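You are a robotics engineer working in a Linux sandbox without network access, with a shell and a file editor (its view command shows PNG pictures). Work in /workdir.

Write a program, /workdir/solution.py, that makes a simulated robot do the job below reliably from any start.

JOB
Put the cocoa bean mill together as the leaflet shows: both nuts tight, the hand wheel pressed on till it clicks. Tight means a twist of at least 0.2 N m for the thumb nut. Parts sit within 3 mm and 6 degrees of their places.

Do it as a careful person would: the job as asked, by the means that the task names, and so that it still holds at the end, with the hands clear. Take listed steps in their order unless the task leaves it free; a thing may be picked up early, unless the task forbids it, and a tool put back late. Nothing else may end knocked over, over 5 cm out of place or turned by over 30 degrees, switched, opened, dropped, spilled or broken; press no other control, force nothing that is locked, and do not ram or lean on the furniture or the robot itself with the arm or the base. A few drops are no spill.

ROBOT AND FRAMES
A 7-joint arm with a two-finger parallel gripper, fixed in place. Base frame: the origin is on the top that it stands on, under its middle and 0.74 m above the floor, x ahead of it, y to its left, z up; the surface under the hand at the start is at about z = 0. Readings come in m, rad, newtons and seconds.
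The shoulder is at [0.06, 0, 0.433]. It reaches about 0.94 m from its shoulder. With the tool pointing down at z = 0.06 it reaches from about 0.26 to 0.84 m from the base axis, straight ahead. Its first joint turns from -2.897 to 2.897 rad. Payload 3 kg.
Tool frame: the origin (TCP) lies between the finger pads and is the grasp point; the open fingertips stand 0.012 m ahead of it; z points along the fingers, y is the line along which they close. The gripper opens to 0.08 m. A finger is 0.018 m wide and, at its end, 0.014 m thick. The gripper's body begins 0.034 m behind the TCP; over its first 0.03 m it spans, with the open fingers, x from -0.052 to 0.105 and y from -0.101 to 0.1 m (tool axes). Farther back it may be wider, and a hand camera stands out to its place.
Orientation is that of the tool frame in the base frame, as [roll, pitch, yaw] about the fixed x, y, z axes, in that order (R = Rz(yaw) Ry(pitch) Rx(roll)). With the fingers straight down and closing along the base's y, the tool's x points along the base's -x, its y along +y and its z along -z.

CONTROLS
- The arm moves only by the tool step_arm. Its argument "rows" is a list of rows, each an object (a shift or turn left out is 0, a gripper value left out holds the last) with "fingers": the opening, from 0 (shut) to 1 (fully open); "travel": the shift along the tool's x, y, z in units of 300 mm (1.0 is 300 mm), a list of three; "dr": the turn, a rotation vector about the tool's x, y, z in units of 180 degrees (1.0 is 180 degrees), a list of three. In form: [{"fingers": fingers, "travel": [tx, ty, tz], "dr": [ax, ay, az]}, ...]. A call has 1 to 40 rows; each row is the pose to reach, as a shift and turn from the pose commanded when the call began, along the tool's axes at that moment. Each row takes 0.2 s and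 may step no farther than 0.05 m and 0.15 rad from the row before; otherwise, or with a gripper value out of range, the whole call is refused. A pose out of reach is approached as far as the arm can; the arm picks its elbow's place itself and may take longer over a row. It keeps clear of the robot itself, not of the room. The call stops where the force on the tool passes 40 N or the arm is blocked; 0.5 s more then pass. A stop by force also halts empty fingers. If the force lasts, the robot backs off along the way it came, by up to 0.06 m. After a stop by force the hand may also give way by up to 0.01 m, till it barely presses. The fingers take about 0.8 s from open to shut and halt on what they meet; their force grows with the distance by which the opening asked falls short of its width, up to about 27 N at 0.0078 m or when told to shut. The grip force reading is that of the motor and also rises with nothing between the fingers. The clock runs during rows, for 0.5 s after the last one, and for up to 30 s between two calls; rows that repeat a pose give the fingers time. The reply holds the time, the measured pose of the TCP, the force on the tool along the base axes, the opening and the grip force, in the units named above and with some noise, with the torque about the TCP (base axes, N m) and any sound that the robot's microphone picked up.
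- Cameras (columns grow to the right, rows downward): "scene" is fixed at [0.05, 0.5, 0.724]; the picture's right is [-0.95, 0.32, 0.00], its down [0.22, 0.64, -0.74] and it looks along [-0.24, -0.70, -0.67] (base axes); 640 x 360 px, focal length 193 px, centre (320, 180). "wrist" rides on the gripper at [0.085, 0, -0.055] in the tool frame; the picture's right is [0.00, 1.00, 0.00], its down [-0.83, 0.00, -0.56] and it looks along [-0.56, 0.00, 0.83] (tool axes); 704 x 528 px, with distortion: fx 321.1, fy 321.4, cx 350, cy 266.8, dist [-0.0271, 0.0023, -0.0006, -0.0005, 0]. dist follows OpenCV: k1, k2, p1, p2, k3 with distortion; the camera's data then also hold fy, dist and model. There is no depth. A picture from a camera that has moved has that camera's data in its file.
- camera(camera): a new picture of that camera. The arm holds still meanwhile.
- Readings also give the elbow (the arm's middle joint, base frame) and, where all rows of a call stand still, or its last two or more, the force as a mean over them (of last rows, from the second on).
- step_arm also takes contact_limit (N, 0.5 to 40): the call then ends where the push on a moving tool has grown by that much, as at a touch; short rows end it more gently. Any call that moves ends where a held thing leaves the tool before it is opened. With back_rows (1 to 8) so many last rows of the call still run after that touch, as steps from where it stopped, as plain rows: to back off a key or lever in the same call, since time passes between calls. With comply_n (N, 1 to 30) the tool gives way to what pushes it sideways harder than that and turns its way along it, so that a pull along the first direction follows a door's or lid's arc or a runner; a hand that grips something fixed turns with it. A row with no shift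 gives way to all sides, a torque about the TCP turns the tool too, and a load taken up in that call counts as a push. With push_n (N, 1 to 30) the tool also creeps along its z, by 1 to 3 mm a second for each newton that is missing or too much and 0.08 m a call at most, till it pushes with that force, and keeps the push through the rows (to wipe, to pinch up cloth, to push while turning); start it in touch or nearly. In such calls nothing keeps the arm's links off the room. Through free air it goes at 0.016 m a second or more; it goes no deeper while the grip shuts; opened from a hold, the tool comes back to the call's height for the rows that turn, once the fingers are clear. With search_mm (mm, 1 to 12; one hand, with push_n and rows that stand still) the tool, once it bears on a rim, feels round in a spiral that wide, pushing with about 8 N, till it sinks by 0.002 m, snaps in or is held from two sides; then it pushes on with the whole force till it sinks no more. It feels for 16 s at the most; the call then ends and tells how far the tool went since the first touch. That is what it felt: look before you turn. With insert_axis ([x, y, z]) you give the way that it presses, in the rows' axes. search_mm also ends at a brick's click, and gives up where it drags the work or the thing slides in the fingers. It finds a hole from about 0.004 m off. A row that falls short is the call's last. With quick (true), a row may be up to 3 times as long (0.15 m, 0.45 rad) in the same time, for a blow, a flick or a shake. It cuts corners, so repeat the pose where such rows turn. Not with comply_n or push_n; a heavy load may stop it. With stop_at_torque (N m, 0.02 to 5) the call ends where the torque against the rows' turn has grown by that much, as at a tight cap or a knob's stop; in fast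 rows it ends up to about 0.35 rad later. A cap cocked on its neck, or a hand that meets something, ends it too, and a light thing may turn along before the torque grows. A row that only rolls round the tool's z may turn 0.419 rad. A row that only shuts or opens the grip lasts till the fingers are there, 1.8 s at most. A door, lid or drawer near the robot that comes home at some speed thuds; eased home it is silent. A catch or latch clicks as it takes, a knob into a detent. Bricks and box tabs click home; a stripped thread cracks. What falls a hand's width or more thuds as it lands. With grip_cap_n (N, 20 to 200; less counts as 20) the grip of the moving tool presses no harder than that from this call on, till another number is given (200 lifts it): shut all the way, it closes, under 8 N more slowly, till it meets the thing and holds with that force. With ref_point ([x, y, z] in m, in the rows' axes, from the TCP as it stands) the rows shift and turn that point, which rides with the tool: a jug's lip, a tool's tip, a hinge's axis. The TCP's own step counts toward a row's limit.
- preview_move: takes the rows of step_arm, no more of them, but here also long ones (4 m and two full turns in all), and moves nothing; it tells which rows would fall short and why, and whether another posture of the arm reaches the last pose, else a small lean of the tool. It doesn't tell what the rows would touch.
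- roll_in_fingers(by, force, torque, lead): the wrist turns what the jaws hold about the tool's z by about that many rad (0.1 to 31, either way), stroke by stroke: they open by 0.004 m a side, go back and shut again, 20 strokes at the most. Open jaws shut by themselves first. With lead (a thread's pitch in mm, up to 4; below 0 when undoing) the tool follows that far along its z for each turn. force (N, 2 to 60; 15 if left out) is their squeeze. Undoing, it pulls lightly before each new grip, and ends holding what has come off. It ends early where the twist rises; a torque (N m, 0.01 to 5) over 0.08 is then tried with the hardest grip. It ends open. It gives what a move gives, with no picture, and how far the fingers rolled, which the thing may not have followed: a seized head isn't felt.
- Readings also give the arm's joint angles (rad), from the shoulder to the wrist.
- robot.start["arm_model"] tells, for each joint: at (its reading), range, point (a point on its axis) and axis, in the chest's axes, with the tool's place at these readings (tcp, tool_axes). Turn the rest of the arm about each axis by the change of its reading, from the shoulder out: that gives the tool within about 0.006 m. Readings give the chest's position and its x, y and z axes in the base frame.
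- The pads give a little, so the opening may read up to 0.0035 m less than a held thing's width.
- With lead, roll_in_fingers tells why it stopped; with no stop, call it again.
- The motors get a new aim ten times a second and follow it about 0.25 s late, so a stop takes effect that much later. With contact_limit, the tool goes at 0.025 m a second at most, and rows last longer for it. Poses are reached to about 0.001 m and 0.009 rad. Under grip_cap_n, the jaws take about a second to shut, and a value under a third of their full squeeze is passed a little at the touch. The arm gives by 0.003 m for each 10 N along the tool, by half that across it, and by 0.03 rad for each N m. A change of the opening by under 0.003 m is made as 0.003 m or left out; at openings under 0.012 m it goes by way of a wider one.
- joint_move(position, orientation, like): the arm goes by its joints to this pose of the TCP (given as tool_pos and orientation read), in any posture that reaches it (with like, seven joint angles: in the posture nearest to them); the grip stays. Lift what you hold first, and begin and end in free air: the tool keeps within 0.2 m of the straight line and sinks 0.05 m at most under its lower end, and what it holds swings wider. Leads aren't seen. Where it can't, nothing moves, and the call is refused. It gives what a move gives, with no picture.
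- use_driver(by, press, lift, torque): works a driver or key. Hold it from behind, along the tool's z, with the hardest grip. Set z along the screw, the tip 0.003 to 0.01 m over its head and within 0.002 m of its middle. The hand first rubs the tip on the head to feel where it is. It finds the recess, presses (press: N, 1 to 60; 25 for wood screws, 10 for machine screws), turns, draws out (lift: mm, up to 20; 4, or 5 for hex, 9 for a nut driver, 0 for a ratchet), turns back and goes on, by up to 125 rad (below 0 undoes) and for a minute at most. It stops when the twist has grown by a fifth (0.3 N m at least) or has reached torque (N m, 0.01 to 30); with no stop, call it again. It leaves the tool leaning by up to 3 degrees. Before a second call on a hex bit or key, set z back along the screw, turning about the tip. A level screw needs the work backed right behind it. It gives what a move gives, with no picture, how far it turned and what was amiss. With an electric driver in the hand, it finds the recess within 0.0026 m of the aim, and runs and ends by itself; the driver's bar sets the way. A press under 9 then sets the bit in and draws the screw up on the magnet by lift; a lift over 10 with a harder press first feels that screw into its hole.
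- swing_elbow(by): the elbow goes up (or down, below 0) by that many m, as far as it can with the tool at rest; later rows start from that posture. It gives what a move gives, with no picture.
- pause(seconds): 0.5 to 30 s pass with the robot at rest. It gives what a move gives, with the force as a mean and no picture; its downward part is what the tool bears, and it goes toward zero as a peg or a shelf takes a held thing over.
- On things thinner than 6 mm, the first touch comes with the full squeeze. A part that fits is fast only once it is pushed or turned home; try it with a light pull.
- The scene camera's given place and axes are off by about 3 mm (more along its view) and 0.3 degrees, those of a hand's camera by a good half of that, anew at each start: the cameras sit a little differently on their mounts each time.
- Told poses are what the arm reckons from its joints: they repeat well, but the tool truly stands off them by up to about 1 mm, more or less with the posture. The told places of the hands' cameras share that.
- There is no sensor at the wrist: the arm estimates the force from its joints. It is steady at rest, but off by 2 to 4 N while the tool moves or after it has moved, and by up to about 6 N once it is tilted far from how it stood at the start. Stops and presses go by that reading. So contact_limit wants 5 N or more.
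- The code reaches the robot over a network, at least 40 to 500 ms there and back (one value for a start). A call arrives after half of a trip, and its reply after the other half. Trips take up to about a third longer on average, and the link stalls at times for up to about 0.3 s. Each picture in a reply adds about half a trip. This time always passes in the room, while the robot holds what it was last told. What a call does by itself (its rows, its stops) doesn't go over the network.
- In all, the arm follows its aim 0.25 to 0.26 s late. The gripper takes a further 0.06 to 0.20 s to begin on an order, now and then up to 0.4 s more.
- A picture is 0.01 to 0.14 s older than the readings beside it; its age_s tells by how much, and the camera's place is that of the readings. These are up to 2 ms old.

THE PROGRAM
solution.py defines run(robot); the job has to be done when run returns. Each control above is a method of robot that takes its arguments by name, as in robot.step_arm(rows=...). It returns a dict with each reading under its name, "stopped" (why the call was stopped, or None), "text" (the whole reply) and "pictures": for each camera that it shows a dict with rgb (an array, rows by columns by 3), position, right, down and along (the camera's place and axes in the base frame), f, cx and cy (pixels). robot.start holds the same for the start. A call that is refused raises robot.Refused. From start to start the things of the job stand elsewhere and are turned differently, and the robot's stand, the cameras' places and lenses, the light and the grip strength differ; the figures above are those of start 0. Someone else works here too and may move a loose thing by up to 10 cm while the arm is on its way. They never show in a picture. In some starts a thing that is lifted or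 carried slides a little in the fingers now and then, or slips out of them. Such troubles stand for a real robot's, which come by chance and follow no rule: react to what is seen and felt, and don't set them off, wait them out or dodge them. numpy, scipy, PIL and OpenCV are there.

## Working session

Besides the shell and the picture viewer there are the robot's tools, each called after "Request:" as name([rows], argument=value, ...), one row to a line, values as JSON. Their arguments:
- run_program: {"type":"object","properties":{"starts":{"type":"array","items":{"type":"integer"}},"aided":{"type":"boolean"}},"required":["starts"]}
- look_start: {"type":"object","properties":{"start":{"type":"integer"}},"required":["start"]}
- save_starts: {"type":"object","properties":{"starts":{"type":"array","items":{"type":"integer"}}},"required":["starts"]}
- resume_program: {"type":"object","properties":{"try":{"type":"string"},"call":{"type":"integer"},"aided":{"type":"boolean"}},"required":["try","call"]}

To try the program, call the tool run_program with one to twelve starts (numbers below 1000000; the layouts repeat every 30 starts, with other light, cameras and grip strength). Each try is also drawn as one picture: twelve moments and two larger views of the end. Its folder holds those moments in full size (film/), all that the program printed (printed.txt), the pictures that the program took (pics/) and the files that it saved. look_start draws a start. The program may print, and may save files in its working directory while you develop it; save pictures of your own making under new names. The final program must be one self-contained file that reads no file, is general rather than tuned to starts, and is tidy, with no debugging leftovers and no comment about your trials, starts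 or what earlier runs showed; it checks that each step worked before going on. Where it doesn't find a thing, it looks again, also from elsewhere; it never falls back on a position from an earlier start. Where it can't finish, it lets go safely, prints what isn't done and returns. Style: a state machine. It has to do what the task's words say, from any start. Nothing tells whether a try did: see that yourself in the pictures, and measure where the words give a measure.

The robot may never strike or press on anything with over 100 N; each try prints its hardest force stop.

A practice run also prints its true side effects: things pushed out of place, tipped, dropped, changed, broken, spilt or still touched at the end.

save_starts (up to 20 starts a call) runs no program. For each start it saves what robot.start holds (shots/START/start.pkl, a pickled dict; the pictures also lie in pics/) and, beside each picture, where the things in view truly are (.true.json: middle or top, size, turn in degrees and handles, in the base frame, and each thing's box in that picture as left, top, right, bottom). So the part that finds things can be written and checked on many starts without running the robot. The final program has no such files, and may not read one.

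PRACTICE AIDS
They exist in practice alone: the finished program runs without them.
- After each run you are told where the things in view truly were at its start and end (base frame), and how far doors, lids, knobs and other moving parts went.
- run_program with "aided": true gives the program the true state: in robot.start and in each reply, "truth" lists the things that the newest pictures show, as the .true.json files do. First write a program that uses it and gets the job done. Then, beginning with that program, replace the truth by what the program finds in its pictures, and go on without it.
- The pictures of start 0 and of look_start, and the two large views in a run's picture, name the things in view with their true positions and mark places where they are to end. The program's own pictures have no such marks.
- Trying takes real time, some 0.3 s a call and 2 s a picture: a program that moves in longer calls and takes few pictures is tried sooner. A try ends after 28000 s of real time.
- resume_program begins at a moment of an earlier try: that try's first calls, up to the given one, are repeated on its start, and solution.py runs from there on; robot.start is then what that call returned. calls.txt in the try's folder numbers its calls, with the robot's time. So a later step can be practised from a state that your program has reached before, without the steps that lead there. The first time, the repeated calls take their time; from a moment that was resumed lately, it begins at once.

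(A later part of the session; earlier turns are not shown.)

```bash
cd /workdir && cat src/f_kin.py src/g_body.py src/h_arm.py
```

```text
# --------------------------------------------------------------------------
# The arm's kinematics (all functions take many postures at once)
# --------------------------------------------------------------------------

class Kinematics:
    """The arm's chain, worked back to the posture in which all joints read zero."""

    JOINT_MARGIN = 0.05
    LEAST_ELBOW = 0.53
    MOST_ELBOW = 2.98
    HAND_LENGTH, WRIST_REACH = 0.207, 0.807

    def __init__(self, start):
        model = start['arm_model']
        points = np.array(model['point']) + start['chest position']
        axes = unit(model['axis'])
        tool = transform(np.add(model['tcp'], start['chest position']), np.array(model['tool_axes']).T)
        for i in reversed(range(7)):
            undo = shift(*points[i]) @ turn(axes[i], -model['at'][i]) @ shift(*-points[i])
            tool = undo @ tool
            points[i + 1:], axes[i + 1:] = apply(undo, points[i + 1:]), axes[i + 1:] @ undo[:3, :3].T
        u, _, vt = np.linalg.svd(tool[:3, :3])
        self.tool = transform(tool[:3, 3], u @ vt)
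        self.points, self.axes, self.shoulder = points, axes, points[0]
        self.skew = np.array([np.cross(np.eye(3), a) for a in axes])
        self.low, self.high = np.array(model['range']).T + np.array([[1], [-1]]) * self.JOINT_MARGIN
        self.low[3], self.high[3] = self.LEAST_ELBOW, self.MOST_ELBOW

    def links(self, q):
        """How each of the seven links has moved from the zero posture: (n, 7, 4, 4)."""
        q = np.atleast_2d(q)[:, :, None, None]
        rot = np.eye(3) + np.sin(q) * self.skew + (1 - np.cos(q)) * (self.skew @ self.skew)
        moves = np.zeros(rot.shape[:2] + (4, 4))
        moves[..., :3, :3], moves[..., 3, 3] = rot, 1
        moves[..., :3, 3] = self.points - np.einsum('njab,jb->nja', rot, self.points)
        for i in range(1, 7):
            moves[:, i] = moves[:, i - 1] @ moves[:, i]
        return moves

    def forward(self, q):
        return self.links(q)[:, 6] @ self.tool

    def awkwardness(self, q):
        """Least with the elbow up, the forearm unrolled and all joints far from their ends."""
        room = np.minimum(q - self.low, self.high - q)
        return 0.6 * q[..., 2] ** 2 + 0.08 * q[..., 4] ** 2 + np.sum(np.maximum(0, 1 - room / 0.35) ** 2, -1)

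    def solve(self, goals, seeds, rounds=40, relax=True):
        """Damped least squares from the seeds; gives the postures and which of them reach their goals."""
        q = np.array(seeds, float)
        for n in range(rounds + 1):
            links = self.links(q)
            tool = links[:, 6] @ self.tool
            off = Rotation.from_matrix(goals[:, :3, :3] @ tool[:, :3, :3].transpose(0, 2, 1)).as_rotvec()
            error = np.c_[goals[:, :3, 3] - tool[:, :3, 3], 0.25 * off]
            if n == rounds:
                return q, np.linalg.norm(error, axis=1) < 0.3 * MM
            axes = np.einsum('njab,jb->nja', links[..., :3, :3], self.axes)
            points = np.einsum('njab,jb->nja', links[..., :3, :3], self.points) + links[..., :3, 3]
            jac = np.concatenate([np.cross(axes, tool[:, None, :3, 3] - points), 0.25 * axes], 2)
            wish = np.zeros_like(q)
            if relax and n < rounds - 8:
                wish = np.maximum(0, 1 - (q - self.low) / 0.35) - np.maximum(0, 1 - (self.high - q) / 0.35)
                wish = 0.15 * wish - q * (0, 0, 0.15, 0, 0.02, 0, 0)
            for _ in range(2):
                rest = error - np.einsum('njk,nj->nk', jac, wish)
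                gram = jac.transpose(0, 2, 1) @ jac + np.eye(6) * (1e-5 + 0.02 * np.sum(error ** 2, 1))[:, None, None]
                step = wish + (jac @ np.linalg.solve(gram, rest[..., None]))[..., 0]
                pinned = ((q <= self.low) & (step < 0)) | ((q >= self.high) & (step > 0))
                if not pinned.any():
                    break
                jac, wish = jac * ~pinned[..., None], wish * ~pinned
            step /= np.maximum(1, np.abs(step).max(1, keepdims=True) / 0.4)
            q = np.clip(q + step, self.low, self.high)

    def wrists(self, goals):
        """From the shoulder to the wrist, for poses of the tool."""
        return goals[:, :3, 3] - self.HAND_LENGTH * goals[:, :3, 2] - self.shoulder

    def may_reach(self, goals):
        return np.linalg.norm(self.wrists(goals), axis=1) < self.WRIST_REACH

    def postures(self, goals):
        """Several postures for each goal: (n, k, 7), and which of them reach it."""
        goals = np.asarray(goals)
        wrist = self.wrists(goals)
        seeds = np.tile([0, 0.3, 0, 2.0, 0, 0.8, 0], (len(goals), 6, 1))
        seeds[..., 0] = np.arctan2(wrist[:, 1], wrist[:, 0])[:, None]
        far = np.clip((np.linalg.norm(wrist, axis=1) - 0.55) / 0.2, 0, 1)[:, None]
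        seeds[..., 1], seeds[..., 3] = 0.3 + 1.1 * far, 2.0 - 1.1 * far
        seeds[..., 4] = 0, 0, 1.3, 1.3, -1.3, -1.3
        seeds[..., 6] = -2.4, 0.8, -2.9, 0.0, -1.6, 1.3
        q, reached = self.solve(np.repeat(goals, 6, 0), seeds.reshape(-1, 7))
        reached &= np.abs(q[:, 2]) < 1.3
        return q.reshape(-1, 6, 7), reached.reshape(-1, 6)


# --------------------------------------------------------------------------
# The robot's own body, in mm
# --------------------------------------------------------------------------

WIDEST = 0.08
RELEASE_SLACK = 0.0025

# The gripper without its fingers, in the tool's axes, with 3 mm to spare.
HAND = Boxes.around([box(-24, 24, -105, 105, -55, -31.5), box(-34, 34, -106, 106, -108, -55),
                     box(-56, -29, -20, 20, -80, -38), box(63, 110, -19, 19, -83, -42),
                     box(25, 75, -11, 11, -99, -59), box(-25, 25, -97, 103, -159, -105)])

# Balls round the arm's links at the zero posture: link, x, y, z, radius.
ARM_BALLS = np.array([
    (2, 60, 0, 620, 70), (2, 70, 0, 700, 75), (3, 142, 45, 749, 75), (3, 142, -45, 749, 75), (3, 70, 0, 830, 75),
    (4, 60, 0, 900, 65), (4, 60, 45, 975, 55), (4, 60, 75, 1055, 50), (4, 60, 72, 1133, 68),
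    (5, 60, 0, 1133, 62), (5, 16, 0, 1128, 62), (5, -28, 0, 1115, 60), (5, -28, 0, 1165, 54),
    (6, -28, 0, 1205, 54)], float)

# The stand's plate, foot and pole, and the arm's column, in the base frame.
STAND = Shape({BLACK: [box(-202, 148, -131, 216, 67, 101.5), box(-115, 115, -80, 80, 0, 66),
                       box(-80, 80, -115, 115, 0, 66), box(-205, -135, 135, 205, 100, 1400),
                       box(-95, 135, -95, 95, 100, 330)]})


def fingers(opening):
    inner = opening / MM / 2
    return mirrored([box(-9, 9, inner, inner + 14.5, -7, 12), box(-10.5, 10.5, inner + 3, inner + 26.5, -34, -7)], 1)


def gripper(opening, load=None):
    """The boxes of the hand, its fingers and what they hold."""
    return Boxes.joined([HAND, Boxes.around(fingers(opening))] + ([] if load is None else [load]))


def finger_outlines(opening):
    """The convex pieces of both fingers as they look in a picture."""
    def level(z, inner, outer, half):
        return box(-half, half, opening / MM / 2 + inner, opening / MM / 2 + outer, z, z)
    pieces = [np.vstack([level(12.5, -0.3, 12.5, 9.3), level(-6.5, -0.3, 15, 9.3)]),
              np.vstack([level(-5, 4, 15.5, 9.5), level(-24, 10, 27, 11), level(-36, 10, 27, 11)]),
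              np.vstack([level(-24, 8, 27, 11), level(-45, -2, 27, 11)])]
    return [piece * MM for piece in mirrored(pieces, 1)]


# --------------------------------------------------------------------------
# Driving the arm
# --------------------------------------------------------------------------

class Slipped(Exception):
    """What the fingers held has left them."""


class Arm:
    """The robot's controls in terms of poses, with its latest readings."""

    ROW_TIME, MOST_ROWS = 0.2, 40
    GENTLE = 0.012

    def __init__(self, robot):
        self.robot = robot
        self.kinematics = Kinematics(robot.start)
        self.mount = np.zeros(6)
        self.held_width, self.heard = None, ''
        self.note(robot.start)
        self.camera = inverse(self.pose) @ View(robot.start['pictures']['wrist']).told

    def note(self, reply):
        """Takes in a reply; tells whether the call ran to its end."""
        self.pose = transform(reply['tool_pos'], Rotation.from_euler('xyz', reply['orientation']).as_matrix())
        self.q, self.width = np.array(reply['joint angles']), reply['grip_width']
        text = reply.get('text', '')
        self.heard += ''.join(line for line in text.splitlines() if line.startswith('heard'))
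        if self.held_width is not None and ('left the tool' in text or self.width < 0.7 * self.held_width - MM):
            self.held_width = None
            raise Slipped
        return reply.get('stopped') is None

    def send(self, steps, opening=None, **options):
        """Runs steps, given as transforms from the pose at the call's start."""
        rows = [{'travel': (step[:3, 3] / 0.3).tolist(), 'dr': (rotvec_of(step) / np.pi).tolist()} for step in steps]
        if opening is not None:
            for row in rows:
                row['fingers'] = float(np.clip(opening / WIDEST, 0, 1))
        return self.note(self.robot.step_arm(rows=rows, **options))

    def glide(self, *goals, speed=0.15, **options):
        """Moves the tool along straight lines through the goals; tells whether nothing stopped it."""
        path = [self.pose]
        for goal in goals:
            distance, angle = gap(path[-1], goal)
            count = int(max(distance / (speed * self.ROW_TIME), angle / 0.14)) + 1
            path += [blend(path[-1], goal, (i + 1) / count) for i in range(count)]
        for first in range(0, len(path) - 1, self.MOST_ROWS):
            steps = inverse(path[first]) @ np.array(path[first + 1:first + 1 + self.MOST_ROWS])
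            if not self.send(steps, **options):
                return False
        return True

    def creep(self, *goals, speed=0.025, limit=10):
        """Like glide, but slowly, and it ends at a touch."""
        return self.glide(*goals, speed=speed, contact_limit=limit)

    def press(self, direction, force, search):
        """Pushes along a direction, feeling round for a hole that many mm wide, till the tool sinks no more."""
        self.send([np.eye(4)] * 3, push_n=force, search_mm=search, insert_axis=(direction @ self.pose[:3, :3]).tolist())

    def screw(self, angle, pitch, torque):
        """Rolls what is between the fingers along its thread; tells whether that ended at the torque."""
        reply = self.robot.roll_in_fingers(by=angle, force=15, torque=torque, lead=np.sign(angle) * pitch / MM)
        return not self.note(reply) and 'torque asked' in reply['stopped']

    def swing(self, q):
        """Goes to a posture by the joints, in halves where the whole move is refused; tells whether it got there."""
        goal = self.kinematics.forward(q)[0]
        angles = Rotation.from_matrix(goal[:3, :3]).as_euler('xyz')
        try:
            reply = self.robot.joint_move(position=goal[:3, 3].tolist(), orientation=angles.tolist(), like=q.tolist())
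        except self.robot.Refused:
            return np.abs(q - self.q).max() > 0.2 and self.swing((self.q + q) / 2) and self.swing(q)
        return self.note(reply) and gap(self.pose, goal)[0] < 0.01

    def bear(self, q):
        """Like swing, but at the even pace that suits a load."""
        poses = self.kinematics.forward(np.linspace(self.q, q, 200))
        rows = np.cumsum([0] + [max(d / 0.029, a / 0.135) for d, a in map(gap, poses, poses[1:])])
        stops = np.searchsorted(rows, np.linspace(0, rows[-1], int(rows[-1] * 1.1) + 2)[1:] - 1e-9)
        if not self.glide(*poses[stops], speed=0.17):
            return False
        return np.abs(q - self.q).max() < 0.12 or self.swing(q)

    def grip(self, opening):
        self.held_width = None
        self.send([np.eye(4)] * 2, opening)

    def take_hold(self, width):
        """Shuts the fingers; tells whether they have met a thing of that width."""
        self.grip(0.0)
        if -0.003 < self.width - width < 0.0017:
            self.held_width = self.width
        return self.held_width is not None

    def view_of(self, reply):
        """The reply's picture from the hand, with the fingers masked out."""
        view = View(reply['pictures']['wrist'], self.mount)
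        self.pose = view.told @ inverse(self.camera)
        view.hide([apply(self.pose, piece) for piece in finger_outlines(self.width)])
        return view

    def look(self):
        return self.view_of(self.robot.camera(camera='wrist'))

    def steady_look(self):
        self.note(self.robot.pause(seconds=0.5))
        return self.look()


# --------------------------------------------------------------------------
# Planning postures and ways that keep clear of things
# --------------------------------------------------------------------------

# Nothing that stands on the table, the leaflet aside, is as high as this.
SAFE_LEVEL = 0.125


class Reach:
    """The tool's way to a working pose: straight from `above` to `ready`, and straight on to `work`."""

    def __init__(self, index, poses, postures, cost):
        self.index, self.cost = index, cost
        self.work, self.ready, self.above = poses
        self.ready_posture, self.above_posture = postures

    def move(self, change):
        self.work, self.ready, self.above = change @ self.work, change @ self.ready, change @ self.above


class Load:
    """A part's boxes, its pose for each working pose, what it has to keep clear of, and by how much."""

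    def __init__(self, boxes, poses, obstacles, least):
        self.boxes, self.poses, self.obstacles, self.least = boxes, poses, obstacles, least


def tightness(room):
    return 200 * np.maximum(0, 0.008 - room)


class Planner:
    """Plans for the arm with a given gripper body among given obstacles."""

    WAY_GAP = 0.02

    def __init__(self, arm, body, obstacles):
        self.arm, self.kinematics, self.body, self.obstacles = arm, arm.kinematics, body, obstacles

    def hand_clearance(self, poses):
        return self.obstacles.clearance(self.body, poses)

    def arm_clearance(self, q):
        links = self.kinematics.links(q)[:, ARM_BALLS[:, 0].astype(int)]
        balls = np.einsum('nkab,kb->nka', links[..., :3, :3], ARM_BALLS[:, 1:4] * MM) + links[..., :3, 3]
        gaps = self.obstacles.distances(balls.reshape(-1, 3)).min(1).reshape(len(links), -1) - ARM_BALLS[:, 4] * MM
        return np.minimum(gaps.min(1), Boxes.FAR)

    def clearance(self, q):
        return np.minimum(self.arm_clearance(q), self.hand_clearance(self.kinematics.forward(q)))

    def postures(self, goals):
        """The best posture for each goal, and its cost: infinite where no posture keeps the links clear."""
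        q, reached = self.kinematics.postures(goals)
        room = np.full(reached.shape, -1.0)
        if reached.any():
            room[reached] = self.arm_clearance(q[reached])
        cost = self.kinematics.awkwardness(q) + 0.03 * np.sum((q - self.arm.q) ** 2, 2)
        cost = np.where(room > 0, cost + 40 * np.maximum(0, 0.02 - room), np.inf)
        best = np.arange(len(q)), cost.argmin(1)
        return q[best], cost[best]

    def follow(self, q, goals):
        """Carries postures on to nearby goals; tells which get there with the links clear."""
        moved, reached = self.kinematics.solve(np.asarray(goals), q, rounds=14, relax=False)
        return moved, reached & (np.abs(moved - q).max(1) < 1.0) & (self.arm_clearance(moved) > 0)

    def is_open(self, a, b):
        """Whether the joints can go straight from a to b, with room to spare except near the ends."""
        q = np.linspace(a, b, int(np.abs(b - a).max() / 0.02) + 5)
        places = self.kinematics.forward(q)[:, :3, 3]
        room = self.clearance(q)
        start, end = (room[i] - MM + 0.15 * np.linalg.norm(places - places[i], axis=1) for i in (0, -1))
        return bool(np.all(room >= np.minimum(self.WAY_GAP, np.minimum(start, end))))

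    def raised(self, q, height):
        """A posture like q with the tool higher, drawn in toward the shoulder where it has to be."""
        pose = self.kinematics.forward(q)[0]
        inward = unit((self.kinematics.shoulder - pose[:3, 3]) * (1, 1, 0))
        goals = [shift(*(height * (Z_AXIS + share * inward))) @ pose for share in (0, 0.5, -0.5, 1, -1)]
        moved, good = self.follow(np.tile(q, (len(goals), 1)), goals)
        return moved[good.argmax()] if good.any() and height > 0 else q

    def ways(self, goal):
        """Open ways to a posture as lists of postures: the lowest first, and then those round by some other posture."""
        start = self.arm.q
        heights = (0, 0.04, 0.09, 0.16, 0.26)
        ups = [q for q in (self.raised(start, h) for h in heights) if self.is_open(start, q)]
        downs = [q for q in (self.raised(goal, h) for h in heights) if self.is_open(q, goal)]
        pairs = sorted(itertools.product(range(len(ups)), range(len(downs))), key=lambda p: (max(p), sum(p)))
        for i, j in pairs:
            if self.is_open(ups[i], downs[j]):
                yield [ups[i], downs[j], goal]
        chance = np.random.default_rng(0)
        for spread in np.linspace(0, 0.6, 40):
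            via = (start + goal) / 2
            via[1:6] = -0.1, 0, 2.1, 0, 1.0
            via = np.clip(via + spread * chance.normal(size=7), self.kinematics.low, self.kinematics.high)
            if self.clearance(via)[0] > self.WAY_GAP:
                up = next((q for q in ups if self.is_open(q, via)), None)
                down = None if up is None else next((q for q in downs if self.is_open(via, q)), None)
                if down is not None:
                    yield [up, via, down, goal]

    def legs(self, a, b):
        """Cuts a move into legs over which the tool strays little from a straight line."""
        places = self.kinematics.forward(np.linspace(a, b, 9))[:, :3, 3]
        stray = np.linalg.norm(places - np.linspace(places[0], places[-1], 9), axis=1).max()
        if stray < 0.14 and places[:, 2].min() > min(places[0, 2], places[-1, 2]) - 0.03:
            return [b] if np.abs(b - a).max() > 0.003 else []
        return self.legs(a, (a + b) / 2) + self.legs((a + b) / 2, b)

    def travel(self, goal):
        """Takes the arm to a posture; tells whether it got there."""
        go = self.arm.swing if self.arm.held_width is None else self.arm.bear
        for attempt in range(3):
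            way = next(itertools.islice(self.ways(goal), attempt, None), None)
            if way is None:
                return False
            if all(go(q) for a, b in zip([self.arm.q] + way, way) for q in self.legs(a, b)):
                return True
        return False

    def ranked(self, goals, costs, least):
        """The indices of the goals that the hand has room at, the best first and in batches, with their costs."""
        order = np.flatnonzero(np.isfinite(costs) & self.kinematics.may_reach(goals))
        order = order[np.argsort(costs[order])]
        for first in range(0, len(order), 600):
            some = order[first:first + 600]
            room = self.hand_clearance(goals[some])
            some, room = some[room > least], room[room > least]
            some = some[np.argsort(costs[some] + tightness(room))]
            yield from (some[i:i + 60] for i in range(0, len(some), 60))

    def visit(self, goals, costs):
        """Goes to the best of several poses; tells whether it got to one."""
        goals = np.asarray(goals)
        for batch in self.ranked(goals, costs, 0.008):
            q, cost = self.postures(goals[batch])
            if any(np.isfinite(cost[i]) and self.travel(q[i]) for i in np.argsort(cost + costs[batch])[:3]):
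                return True
        return False

    def reach(self, works, costs, leads, load, least):
        """The best Reach to any of the working poses, with `ready` at the shifts `leads` from them, or None."""
        leads = np.broadcast_to(leads, (len(works), 3))
        for batch in self.ranked(works, costs, least):
            q, cost = self.postures(works[batch])
            q, good = self.follow(q, displaced(works[batch], leads[batch]))
            good &= np.isfinite(cost)
            for slant in (0, 0.8, -0.6) if good.any() else ():
                chosen = batch[good]
                moves = self.ways_out(works[chosen], leads[chosen], slant, load.boxes.lowest(load.poses[chosen]))
                reach = self.best_way_out(chosen, works, moves, q[good], cost[good] + costs[chosen], load, least)
                if reach is not None:
                    return reach
        return None

    def ways_out(self, works, leads, slant, load_levels):
        """Ten shifts from each working pose: three to `ready`, and six up from there at a slant from the shoulder."""
        height = np.maximum(0, SAFE_LEVEL - leads[:, 2] - np.minimum(self.body.lowest(works), load_levels))
        outward = unit((works[:, :3, 3] - self.kinematics.shoulder) * (1, 1, 0))
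        rises = height[:, None] * (Z_AXIS + slant * outward)
        shares = np.arange(10)[:, None]
        return np.minimum(shares / 3, 1) * leads[:, None] + np.maximum((shares - 3) / 6, 0) * rises[:, None]

    def best_way_out(self, chosen, works, moves, q, costs, load, least):
        """The best Reach along the moves from the chosen working poses, or None."""
        path = displaced(works[chosen, None], moves)
        room = self.hand_clearance(path.reshape(-1, 4, 4)).reshape(-1, 10).min(1)
        load_room = load.obstacles.clearance(load.boxes, displaced(load.poses[chosen, None], moves).reshape(-1, 4, 4))
        high, good = self.follow(q, path[:, -1])
        good &= (room > least) & (load_room.reshape(-1, 10).min(1) > load.least)
        costs = np.where(good, costs + 0.3 * self.kinematics.awkwardness(high) + tightness(room), np.inf)
        i = costs.argmin()
        return Reach(chosen[i], path[i, [0, 3, -1]], (q[i], high[i]), costs[i]) if good[i] else None
```

```bash
cd /workdir && cat src/i_kinds.py src/j_room.py src/k_plan.py
```

```text
# --------------------------------------------------------------------------
# The kinds of parts, how each is held, and the leaflet's steps
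# --------------------------------------------------------------------------

TABLE_GAP = 0.002
LEANS = np.radians(np.arange(-75, 76, 5))

# The room left beside each open finger, and what it costs to make do with that.
SLACKS = ((0.006, 0.0), (0.003, 0.6))


def pointing_down(lean):
    """The tool's attitude as it shuts along y and leans about that line. A lean above 0 raises the camera."""
    return turn(X_AXIS, np.pi) @ turn(Y_AXIS, lean)


def leaning(poses):
    """How far tools lean from pointing straight down, in rad."""
    return np.arccos(np.clip(-poses[..., 2, 2], -1, 1))


class Grasps:
    """Grasps of a part where it lies, all at one opening.

    `works` are the tool's poses, and `helds` the part's poses in the tool's axes once the fingers have shut.
    """

    def __init__(self, works, helds, costs, width, opening):
        self.works, self.helds, self.costs, self.width, self.opening = works, helds, costs, width, opening


class Hold:
    """A way to hold a part for fitting it, told for the part upright: point, width and `back` in mm, angles in degrees.

    The fingers shut either side of the point along a level line; `back` draws the tool back along its own axis.
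    """

    def __init__(self, point, closing, width, lean=0, cost=0.0, back=0.0):
        self.tool = (shift(*np.multiply(point, MM)) @ turn(Z_AXIS, np.radians(closing + 90))
                     @ pointing_down(np.radians(lean)) @ shift(z=-back * MM))
        self.held, self.width, self.cost = inverse(self.tool), width * MM, cost

    def grasps(self, kind, pose):
        works = pose @ kind.twins @ self.tool
        works = works[(leaning(works) < 1.35) & (np.abs(works[:, 2, 1]) < 0.3)]
        helds, costs = np.tile(self.held, (len(works), 1, 1)), self.cost + 1.2 * leaning(works)
        return [Grasps(works, helds, costs + extra, self.width, self.width + 2 * slack)
                for slack, extra in SLACKS if len(works)]


class Pinch:
    """Two opposite faces that serve for moving a part on the table however it lies, as the box between them (mm)."""

    TOOLS = np.array([pointing_down(lean) @ shift(x, 0, z)
                      for lean, x, z in itertools.product(LEANS, (0, -0.005, 0.005), (0, -0.005, -0.009))])

    def __init__(self, solid, across, cost=0.0):
        low, high = solid.min(0) * MM, solid.max(0) * MM
        self.axis, self.width, self.middle, self.cost = np.eye(3)[across], (high - low)[across], (low + high) / 2, cost
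        patch = np.array(list(itertools.product(*np.linspace(low, high, 7).T)))
        self.patch = patch[patch[:, across] == low[across]]

    def frames(self, kind, pose):
        """Axes between the faces with y across them and z upward, each with the part's pose as that twin."""
        twins = pose @ kind.twins
        slopes = np.abs(twins[:, 2, :3] @ self.axis)
        frames = {}
        for twin, sign in itertools.product(twins[slopes < min(0.35, slopes.min() + 0.05)], (1, -1)):
            y = sign * twin[:3, :3] @ self.axis
            x = unit(np.cross(y, Z_AXIS))
            frame = transform(apply(twin, self.middle), np.c_[x, y, np.cross(x, y)])
            frames[tuple(np.round(frame.ravel(), 4) + 0.0)] = frame, twin
        return np.reshape(list(frames.values()), (-1, 2, 1, 4, 4)).transpose(1, 0, 2, 3, 4)

    def grasps(self, kind, pose):
        """Fingers that shut at a skew to the faces turn the part into line."""
        frames, twins = self.frames(kind, pose)
        square = (frames @ self.TOOLS).reshape(-1, 4, 4)
        back = np.repeat(np.linalg.inv(twins), len(self.TOOLS), 1).reshape(-1, 4, 4)
        skews = np.radians((0, -15, 15, -30, 30) if kind.axis is None else (0,))
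        for skew, (slack, extra) in itertools.product(skews if len(frames) else (), SLACKS):
            opening = self.width / np.cos(skew) + 0.018 * np.tan(abs(skew)) + 2 * slack
            body = gripper(opening)
            works = (frames @ turn(Z_AXIS, skew) @ self.TOOLS).reshape(-1, 4, 4)
            lifts = np.maximum(0, TABLE_GAP - body.lowest(works))[:, None] * Z_AXIS
            works, helds = displaced(works, lifts), np.linalg.inv(back @ displaced(square, lifts))
            x, _, z = (helds[:, :3, :3] @ self.patch.T + helds[:, :3, 3:]).transpose(1, 0, 2)
            cover = np.mean((np.abs(x) < 0.0078) & (z > -0.007) & (z < 0.0108), 1)
            good = (cover > 0.25) & (opening <= WIDEST)
            if good.any():
                good[good] = kind.walls.clearance(body, back[good] @ works[good]) > MM
            if good.any():
                costs = (self.cost + extra + 1.7 * abs(skew) + 2 * (1 - cover) + 2 * leaning(works)
                         + 20 * np.linalg.norm(helds[:, :3, :3] @ self.middle + helds[:, :3, 3], axis=1))
                yield Grasps(works[good], helds[good], costs[good], self.width, opening)


def about(axis, count):
    return [turn(axis, 2 * np.pi * i / count) for i in range(count)]


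class Kind:
    """`twins` are the turns that leave a part as it looks, and `axis` is the one about which it is round."""

    def __init__(self, name, shape, twins, holds=(), pinches=(), axis=None, walls=None):
        self.name, self.shape, self.twins, self.axis = name, shape, np.array(twins), axis
        self.holds, self.pinches = sorted(holds, key=lambda hold: hold.cost), pinches
        self.walls = shape.boxes if walls is None else walls
        hull = ConvexHull(shape.corners - shape.centre)
        planes = np.unique(np.round(hull.equations, 6), axis=0)
        self.tips, self.faces = shape.corners[hull.vertices], planes[:, :3] / -planes[:, 3:]

    def settled(self, ups):
        """What points up once the part has toppled from attitudes in which the given directions of it point up.

        It falls on to the face that the plumb line from its centre passes through, again and again.
        """
        following = np.argmax(self.faces @ self.faces.T, 1)
        for _ in range(3):
            following = following[following]
        return -unit(self.faces)[following[np.argmin(ups @ self.faces.T, -1)]]

    def tilt(self, ups):
        """How far the part is from upright when the given directions of it point up."""
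        return np.arccos(np.clip(np.max(ups @ self.twins[:, 2, :3].T, -1), -1, 1))

    def stencil_for(self, up):
        lie = righting(up) @ shift(*-self.shape.centre)
        alike = np.sum(self.twins[:, :3, :3] @ up @ up > 0.999) if self.axis is None else 1
        turns = 0.0 if self.axis is not None and abs(self.axis @ up) > 0.99 else 2 * np.pi / alike
        return Stencil(self.shape, shift(z=-apply(lie, self.tips)[:, 2].min()) @ lie, turns)

    def stencils(self):
        """One for each way in which the part is likely to come to rest, upright first."""
        ends = self.settled(unit(np.random.default_rng(0).normal(size=(2000, 3))))
        if self.axis is Z_AXIS:
            ends = np.c_[np.zeros(len(ends)), np.hypot(ends[:, 0], ends[:, 1]), ends[:, 2]]
        ups, up = [], Z_AXIS
        while len(ends):
            alike = np.max(ends @ (self.twins[:, :3, :3] @ up).T, 1) > 0.997
            if not ups or alike.sum() > 25:
                ups.append(up)
            ends = ends[~alike]
            up = ends[0] if len(ends) else None
        return [self.stencil_for(up) for up in ups]

    def nearest_twin(self, goal, pose):
        """The pose nearest to `pose` in which the part looks as it does at `goal`."""
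        twins = goal @ self.twins
        best = twins[np.argmax(np.einsum('nab,ab->n', twins[:, :3, :3], pose[:3, :3]))]
        if self.axis is not None:
            best = best @ turn(self.axis, rotvec_of(inverse(best) @ pose) @ self.axis)
        return best


def oblong_pinches(height):
    """For a bearing block or a clamp bar."""
    return ([Pinch(box(-8, 8, -8, 8, 0, height), across) for across in (0, 2)]
            + [Pinch(box(-7, 7, -33, 33, 0, min(height, 15)), 1), Pinch(box(-8, 8, 20, 33, 0, height), 0, 0.8),
               Pinch(box(-8, 8, 26, 33, 0, height), 2, 0.8)])


def leaning_holds(point, closing, width, leans=(-10, 10, -20, 20, 30), cost=0.0):
    return [Hold(point, closing, width, lean, cost + 0.02 * abs(lean)) for lean in leans]


HALF_TURN = about(Z_AXIS, 2)
ROLLS = about(X_AXIS, 72)
BAR_FLIPS = [shift(z=0.006) @ flip @ shift(z=-0.006) for flip in about(X_AXIS, 2)]
ROLLER_PINCHES = [Pinch(box(-8, 8, -17.8, 17.8, -2, 2), 1)]

BLOCKS = Kind('bearing block', BLOCK, HALF_TURN, leaning_holds((0, 0, 18), 0, 16, (0, -10, 10, -20, 20, 30)),
              oblong_pinches(18))
BARS = Kind('clamp bar', BAR, [a @ b for a in BAR_FLIPS for b in HALF_TURN],
            [Hold((0, 0, 15.5), 0, 16)] + leaning_holds((0, 0, 17.3), 0, 16, cost=0.3), oblong_pinches(12))
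NUTS = Kind('thumb nut', NUT, about(Z_AXIS, 36), [Hold((0, 0, 16.5), 0, 26.6)],
            [Pinch(box(-13.3, 13.3, 0, 0, 4, 15), 0)], Z_AXIS)
DRIVE = Kind('drive roller', DRIVE_ROLLER, ROLLS, [Hold((0, 0, 0), closing, 49.6, back=21.5) for closing in (0, 180)],
             ROLLER_PINCHES, X_AXIS)
IDLE = Kind('idle roller', IDLE_ROLLER, [a @ b for a in ROLLS for b in HALF_TURN], [Hold((0, 0, 0), 0, 49.6, back=21.5)],
            ROLLER_PINCHES, X_AXIS)
WHEELS = Kind('hand wheel', WHEEL, about(Z_AXIS, 24),
              [Hold((0, 0, 22), 0, 57.5, lean, cost) for lean, cost in
               ((30, 0.0), (45, 0.0), (15, 0.4), (60, 0.5), (75, 0.7), (0, 1.5), (-15, 2.5), (-25, 2.5))],
              [Pinch(box(-28.75, 28.75, 0, 0, 16, 27), 0), Pinch(box(-12, 12, 0, 0, 0, 12), 0, 0.3),
               Pinch(box(-6, 6, 17, 27, 15.8, 29), 2, 0.8)], Z_AXIS)
HOPPERS = Kind('bean hopper', HOPPER, HALF_TURN,
               leaning_holds((0, 0, 105), 90, 11.6, (0, -10, 10, -20, 20, -30, 30, -45, 45)),
               [Pinch(box(x - 7, x + 7, -5.8, 5.8, 99, 107.2), 1, abs(x) / 25) for x in (0, 20)]
               + [Pinch(box(-33.5, 33.5, y - 7, y + 7, 94, 100.5), 0, 1.5) for y in (0, 38)]
               + [Pinch(box(x - 7, x + 7, 42.3, 45, z, z + 14), 1, 1.0)
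                  for x, z in ((0, 0), (-34, 0), (34, 0), (-34, 25), (34, 25))], walls=HOPPER_WALLS)
PANS = Kind('nib pan', PAN, [np.eye(4)], [Hold((0, -62.5, 19.5), 180, 17.2, lean) for lean in (0, -12, -24)],
            [Pinch(box(-8.6, 8.6, -69.5, -55, 8, 26.3), across) for across in (0, 2)]
            + [Pinch(box(x - 1.2, x + 1.2, y - 7, y + 7, 17, 29.8), 0, 1.0) for x in (-40, 40) for y in (-25, 0, 25)]
            + [Pinch(box(x - 7, x + 7, y - 1.2, y + 1.2, 17, 29.8), 1, 1.0) for x in (-25, 25) for y in (-46.6, 46.6)],
            walls=PAN_WALLS)
RESTS = Kind('roller rest', REST, HALF_TURN)
MILLS = Kind('frame', FRAME, HALF_TURN)


class Step:
    """A part and its seat in the mill's axes (mm).

    The part goes in against `way`, carried `raised` over its seat. It first meets the mill `entry` out from the
    seat, and the fingers bring it up to `short` from there; `securing` names the state that does the rest.
    """

    def __init__(self, name, kind, seat, way, entry, short=0, raised=0, securing='release', rot=None):
        self.name, self.kind, self.way, self.securing = name, kind, way, securing
        self.seat, self.entry, self.short = transform(np.multiply(seat, MM), rot), entry * MM, short * MM
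        self.aim = shift(z=raised * MM) @ self.seat
        self.tries = 0


def leaflet_steps():
    def on_studs(name, kind, level, **options):
        return [Step('%s %s' % (side, name), kind, (x, 0, level), Z_AXIS, STUD_TOP - level, **options)
                for side, x in (('left', -STUD_X), ('right', STUD_X))]

    return (on_studs('bearing block', BLOCKS, WALL_TOP)
            + [Step('drive roller', DRIVE, (0, -ROLLER_Y, ROLLER_Z), Z_AXIS, 12),
               Step('idle roller', IDLE, (0, ROLLER_Y, ROLLER_Z), Z_AXIS, 12)]
            + on_studs('clamp bar', BARS, WALL_TOP + 18)
            + on_studs('thumb nut', NUTS, WALL_TOP + 30, short=8, securing='tighten')
            + [Step('hand wheel', WHEELS, (64, -ROLLER_Y, ROLLER_Z), X_AXIS, 17, securing='press_on',
                    rot=rotation(Y_AXIS * np.pi / 2)),
               Step('bean hopper', HOPPERS, (0, 0, 44), Z_AXIS, 43),
               Step('nib pan', PANS, (0, 1, 5.6), -Y_AXIS, 106, short=41, raised=2, securing='leave_halfway')])


# --------------------------------------------------------------------------
# What is known of the table
# --------------------------------------------------------------------------

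def slab(top):
    return Boxes.around([box(-3000, 3000, -3000, 3000, -300, top / MM)])


# The hand keeps off the table's far corner and the walls round it (the mill's axes).
OUT_OF_BOUNDS = Boxes.around([box(470, 725, 240, 440, 0, 120), box(-2000, 2000, 440, 900, 0, 2000),
                              box(725, 1200, -2000, 2000, 0, 2000)])
LEAFLET_BOXES = Boxes.joined([
    Boxes.around([box(-213, 213, 0, 80, 0, 300)]).moved(shift(y=-0.0985) @ turn(X_AXIS, -0.47)),
    Boxes.around([box(-213, 213, 15, 100, 0, 268), box(-213, 213, -30, 15, 0, 120)])])

# The room that the hand needs to bring the wheel and the pan to the mill.
LANES = Boxes.around([box(60, 240, -70, 40, 0, 100), box(-40, 40, -200, -50, 0, 100)])

# The slots of the roller rest, in its axes.
REST_SLOTS = [turn(Z_AXIS, yaw) @ shift(0, y, 0.027) for yaw in (0, np.pi) for y in (-0.033, 0.033)]


class Thing:
    def __init__(self, kind, pose):
        self.kind, self.pose = kind, pose


class Room:
    """The mill's frame, the leaflet, the parts that are on the mill and the things that lie loose."""

    def __init__(self):
        self.mill = self.leaflet = None
        self.fitted, self.loose = [], []
        self.bare = np.zeros((0, 3))

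    def of_kind(self, kind):
        return [thing for thing in self.loose if thing.kind is kind]

    def mill_solids(self, without=None):
        return [(FRAME, self.mill)] + [(t.kind.shape, t.pose) for t in self.fitted if t is not without]

    def solids(self, without=None):
        """All that can hide things in a picture, as (shape, pose)."""
        return (self.mill_solids(without) + [(t.kind.shape, t.pose) for t in self.loose if t is not without]
                + [(STAND, np.eye(4)), (LEAFLET, self.leaflet)])

    def obstacles(self, without=(), level=0.0, mill=True):
        """What the arm has to keep clear of, with all below a level. An unseen leaflet could be anywhere."""
        if self.leaflet is None:
            return Boxes.joined([STAND.boxes, slab(LEAFLET.high[2])])
        things = [thing for thing in self.loose + self.fitted * mill if thing not in without]
        return Boxes.joined([STAND.boxes, OUT_OF_BOUNDS.moved(self.mill), LEAFLET_BOXES.moved(self.leaflet), slab(level)]
                            + [FRAME.boxes.moved(self.mill)] * mill + [t.kind.shape.boxes.moved(t.pose) for t in things])


class Finder:
    """Finds things in a set of pictures."""

    LEAFLET_FOOT = shift(y=0.0965)

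    def __init__(self, views):
        self.views, self.charts = views, [Chart(view) for view in views]

    def find(self, kind, known, count=1, least=0.72):
        """Up to `count` poses of a kind of thing, apart from what is known, the best first."""
        matches = [match for chart in self.charts for match in chart.without(known).search(kind.stencil, kind.turns)]
        poses = []
        for score, pose in sorted(matches, key=lambda match: -match[0]):
            fresh = all(gap(pose, other)[0] > 0.018 for other in poses)
            if score > least and fresh and len(poses) < count:
                fit = fit_shape(kind.shape, pose, self.views, reaches=(3, 2, 2), others=known)
                if fit.score > 0.3:
                    poses.append(fit.pose)
        return poses

    def bare_table(self, mill):
        """Points round the mill at which the pictures show nothing but wood."""
        points = apply(mill, list(itertools.product(np.arange(-0.5, 0.51, 0.02), np.arange(-0.3, 0.15, 0.02), [0])))
        wood = [cv2.blur(chart.layers[..., WOOD], (41, 41)).take(chart.cells(np.zeros((1, 3)), points)[0] // 8)
                for chart in self.charts]
        return points[np.max(wood, 0) > 0.88]

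    def leaflet(self, mill):
        """The leaflet, which faces one of the mill's long sides, or None."""
        stencil = Stencil(LEAFLET, self.LEAFLET_FOOT, keep=lambda points: points[:, 1] < 0.03)
        grid = itertools.product((0, np.pi), np.arange(-0.2, 0.2, 0.02), np.arange(0.13, 0.31, 0.012),
                                 np.arange(-0.3, 0.3, 0.05))
        poses = [mill @ turn(Z_AXIS, side) @ flat_pose(x, y, yaw) for side, x, y, yaw in grid]
        places = np.array([place_of(pose) for pose in poses])
        known = [(FRAME, mill), (STAND, np.eye(4))]
        score, pose = max((chart.without(known).polish(stencil, places, 0.02) for chart in self.charts),
                          key=lambda match: match[0])
        return pose if score > 0.7 else None

    def roller_on_rest(self, kind, rest, known):
        """A roller in one of the rest's slots, or None. Its brass tip tells the drive roller."""
        slots = [rest @ slot for slot in REST_SLOTS]
        slots = [slot for slot in slots if all(gap(slot, pose)[0] > 0.02 for _, pose in known)]
        tip = np.c_[np.linspace(0.064, 0.074, 6), np.zeros(6), np.full(6, 0.002)]
        brass = [max(chart.layers.take(chart.cells(np.array([place_of(slot)]), tip + (0, 0, slot[2, 3])) + BRASS).mean()
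                     for chart in self.charts) for slot in slots]
        if kind is DRIVE:
            slots = [slots[np.argmax(brass)]] if max(brass) > 0.2 else []
        fits = [fit_shape(kind.shape, slot, self.views, (0.002, 0.001, 0, 0, 0, 0.01), (3, 2, 2),
                          [(REST, rest)] + known, axes=slot) for slot in slots]
        best = max(fits, key=lambda fit: fit.score, default=None)
        return best.pose if best is not None and best.score > 0.35 else None


def opens_to_front(mill, views):
    """Whether the frame's closed side is at the back, judged where only that wall can make the picture green."""
    votes = 0.0
    wall = np.stack(np.meshgrid(np.linspace(-0.036, 0.036, 9), [0.051], np.linspace(0.009, 0.037, 12)), -1)
    wall = wall.reshape(-1, 3)
    for view in views:
        green = np.ascontiguousarray(colour_shares(view)[..., GREEN])
        for sign, pose in ((1, mill), (-1, mill @ turn(Z_AXIS, np.pi))):
            back = inverse(pose @ turn(Z_AXIS, np.pi))
            points, eye = apply(pose, wall), apply(back, view.eye)
            clear = np.isinf(FRAME.cast(eye, apply(back, points) - eye)[0]) & view.shows(view.project(points))
            if clear.any():
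                votes += sign * np.sum(view.sample(view.project(points[clear]), green) - 0.5)
    return votes > 0


# --------------------------------------------------------------------------
# Choosing how to take a part and where to bring it
# --------------------------------------------------------------------------

def leaning(poses):
    """How far tools lean from pointing straight down, in rad."""
    return np.arccos(np.clip(-poses[..., 2, 2], -1, 1))


class Choice:
    """A thing to take, with the grasp and the Reach for it. It goes to the mill, or to a better place on the table."""

    def __init__(self, thing, grasp, reach, to_mill=False):
        self.thing, self.grasp, self.reach, self.to_mill = thing, grasp, reach, to_mill


class Chooser:
    """Weighs the grasps of a part by how well the arm gets to them, on the table and at the mill."""

    HOVER = 0.03
    NO_TABLE = -1.0

    def __init__(self, arm, room):
        self.arm, self.room = arm, room

    def on_table(self, thing, grasps, pose=None, without=()):
        """The best Choice among grasps of a thing, where it lies or at another pose, or None."""
        kind, without = thing.kind, [thing, *without]
        twins = (thing.pose if pose is None else pose) @ kind.twins
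        obstacles, around = self.room.obstacles(without), self.room.obstacles(without, self.NO_TABLE)
        least = np.minimum(around.clearance(kind.shape.boxes, twins) - MM, 2 * MM)
        best = None
        for opening in sorted({grasp.opening for grasp in grasps}):
            group = [grasp for grasp in grasps if grasp.opening == opening]
            works = twins @ np.array([grasp.pose for grasp in group])[:, None]
            costs = np.array([grasp.cost for grasp in group])[:, None] + 1.2 * leaning(works)
            i, j = np.nonzero((leaning(works) < 1.35) & (costs < (np.inf if best is None else best.reach.cost)))
            if len(i):
                load = Load(kind.shape.boxes, works[i, j] @ np.array([grasp.held for grasp in group])[i], around, least[j])
                planner = Planner(self.arm, gripper(opening), obstacles)
                reach = planner.reach(works[i, j], costs[i, j], self.HOVER * Z_AXIS, load, 1.5 * MM)
                if reach is not None and (best is None or reach.cost < best.reach.cost):
                    best = Choice(thing, group[i[reach.index]], reach)
        return best

    def at_mill(self, step, thing, held, width, without=()):
        """The best Reach for fitting a part that sits at `held` in the tool's axes, or None."""
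        room, without = self.room, [thing, *without]
        way = room.mill[:3, :3] @ step.way
        parts = shift(*(step.short * way)) @ room.mill @ step.seat @ step.kind.twins
        parts = parts[leaning(parts @ inverse(held)) < 1.65]
        works = parts @ inverse(held)
        load = Load(step.kind.shape.boxes, parts, room.obstacles(without, self.NO_TABLE, False), np.full(len(parts), MM))
        planner = Planner(self.arm, gripper(width + 2 * RELEASE_SLACK), room.obstacles(without))
        return planner.reach(works, 0.6 * leaning(works), (step.entry - step.short + 0.012) * way, load, 0.3 * MM)

    def pushing(self, step, thing):
        """The best Reach for pushing a part home by its near end with shut fingers, or None."""
        room = self.room
        end = room.mill @ step.seat @ shift(0, step.kind.shape.low[1], 0.017)
        works = np.array([end @ turn(Z_AXIS, -np.pi / 2) @ turn(X_AXIS, np.pi) @ turn(Y_AXIS, lean) @ shift(0.009, 0, -0.012)
                          for lean in np.radians([-28, -24, -20, -15])])
        obstacles = room.obstacles([thing])
        tips = Load(Boxes.around(fingers(0)), works, obstacles, np.full(len(works), MM))
        lead = (step.short + 0.015) * room.mill[:3, :3] @ step.way
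        return Planner(self.arm, gripper(0), obstacles).reach(works, np.zeros(len(works)), lead, tips, 0.3 * MM)

    def seat_is_free(self, step, thing, without=()):
        return any(self.at_mill(step, thing, g.held, g.width, without) is not None for g in step.kind.fitting)

    def direct(self, step):
        """The best Choice for taking a step's part straight to its seat, or None."""
        best, best_cost = None, np.inf
        for grasp, thing in itertools.product(step.kind.fitting, self.room.of_kind(step.kind)):
            choice = self.on_table(thing, [grasp]) if grasp.cost + 0.5 < best_cost else None
            if choice is not None and choice.reach.cost < best_cost:
                fitting = self.at_mill(step, thing, grasp.held, grasp.width)
                if fitting is not None and choice.reach.cost + fitting.cost < best_cost:
                    best, best_cost = Choice(thing, grasp, choice.reach, True), choice.reach.cost + fitting.cost
        return best

    def detour(self, step):
        """The best Choice for taking a step's part to a better place, or None."""
        choices = [self.on_table(thing, step.kind.grasps) for thing in self.room.of_kind(step.kind)
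                   if self.seat_is_free(step, thing)]
        return min(filter(None, choices), key=lambda choice: choice.reach.cost, default=None)

    def clearing(self, step):
        """A Choice for taking away a part that keeps the hand from a step's part or from its seat, or None."""
        for thing in self.room.of_kind(step.kind):
            def is_free(without):
                return self.seat_is_free(step, thing, without) and self.on_table(thing, step.kind.grasps, None, without)

            blocked = [t for t in self.room.loose if t is not thing and t.kind not in (RESTS, DRIVE, IDLE)]
            blocked.sort(key=lambda t: -t.kind.shape.high[2])
            if is_free(blocked):
                for other in reversed(list(blocked)):
                    if is_free([t for t in blocked if t is not other]):
                        blocked.remove(other)
                for other in blocked:
                    choice = self.on_table(other, other.kind.grasps)
                    if choice is not None:
                        return choice
        return None

    def free_spots(self, thing, count=4):
        """Places on bare table, at an easy reach and well away from all else."""
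        spots = self.room.bare
        around = self.room.obstacles([thing], self.NO_TABLE)
        room = Boxes.joined([around, LANES.moved(self.room.mill)]).distances(spots + 0.06 * Z_AXIS).min(1)
        cost = (25 * np.maximum(0, 0.14 - room) + 30 * (np.linalg.norm(spots, axis=1) - 0.52) ** 2
                + np.linalg.norm(spots - thing.pose[:3, 3], axis=1))
        cost[around.distances(spots).min(1) < thing.kind.stencil.radius + 0.015] = np.inf
        for _ in range(count):
            if np.isfinite(cost).any():
                spot = spots[cost.argmin()]
                cost[np.linalg.norm(spots - spot, axis=1) < 0.07] = np.inf
                yield spot

    def parking(self, thing, held, width):
        """The best Reach for setting down a held part where a fitting grasp gets at it, or None."""
        grasp = Grasp(inverse(held), held, width, width + 0.008, 0.0)
        for spot in self.free_spots(thing):
            options = []
            for yaw in np.arange(0, max(thing.kind.turns, 0.1), np.pi / 6):
                pose = flat_pose(spot[0], spot[1], yaw) @ thing.kind.stencil.lie
                down, again = self.on_table(thing, [grasp], pose), self.on_table(thing, thing.kind.fitting[:1], pose)
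                if down is not None and again is not None:
                    options.append((down.reach.cost + again.reach.cost, down.reach))
            if options:
                return min(options, key=lambda option: option[0])[1]
        return None
```

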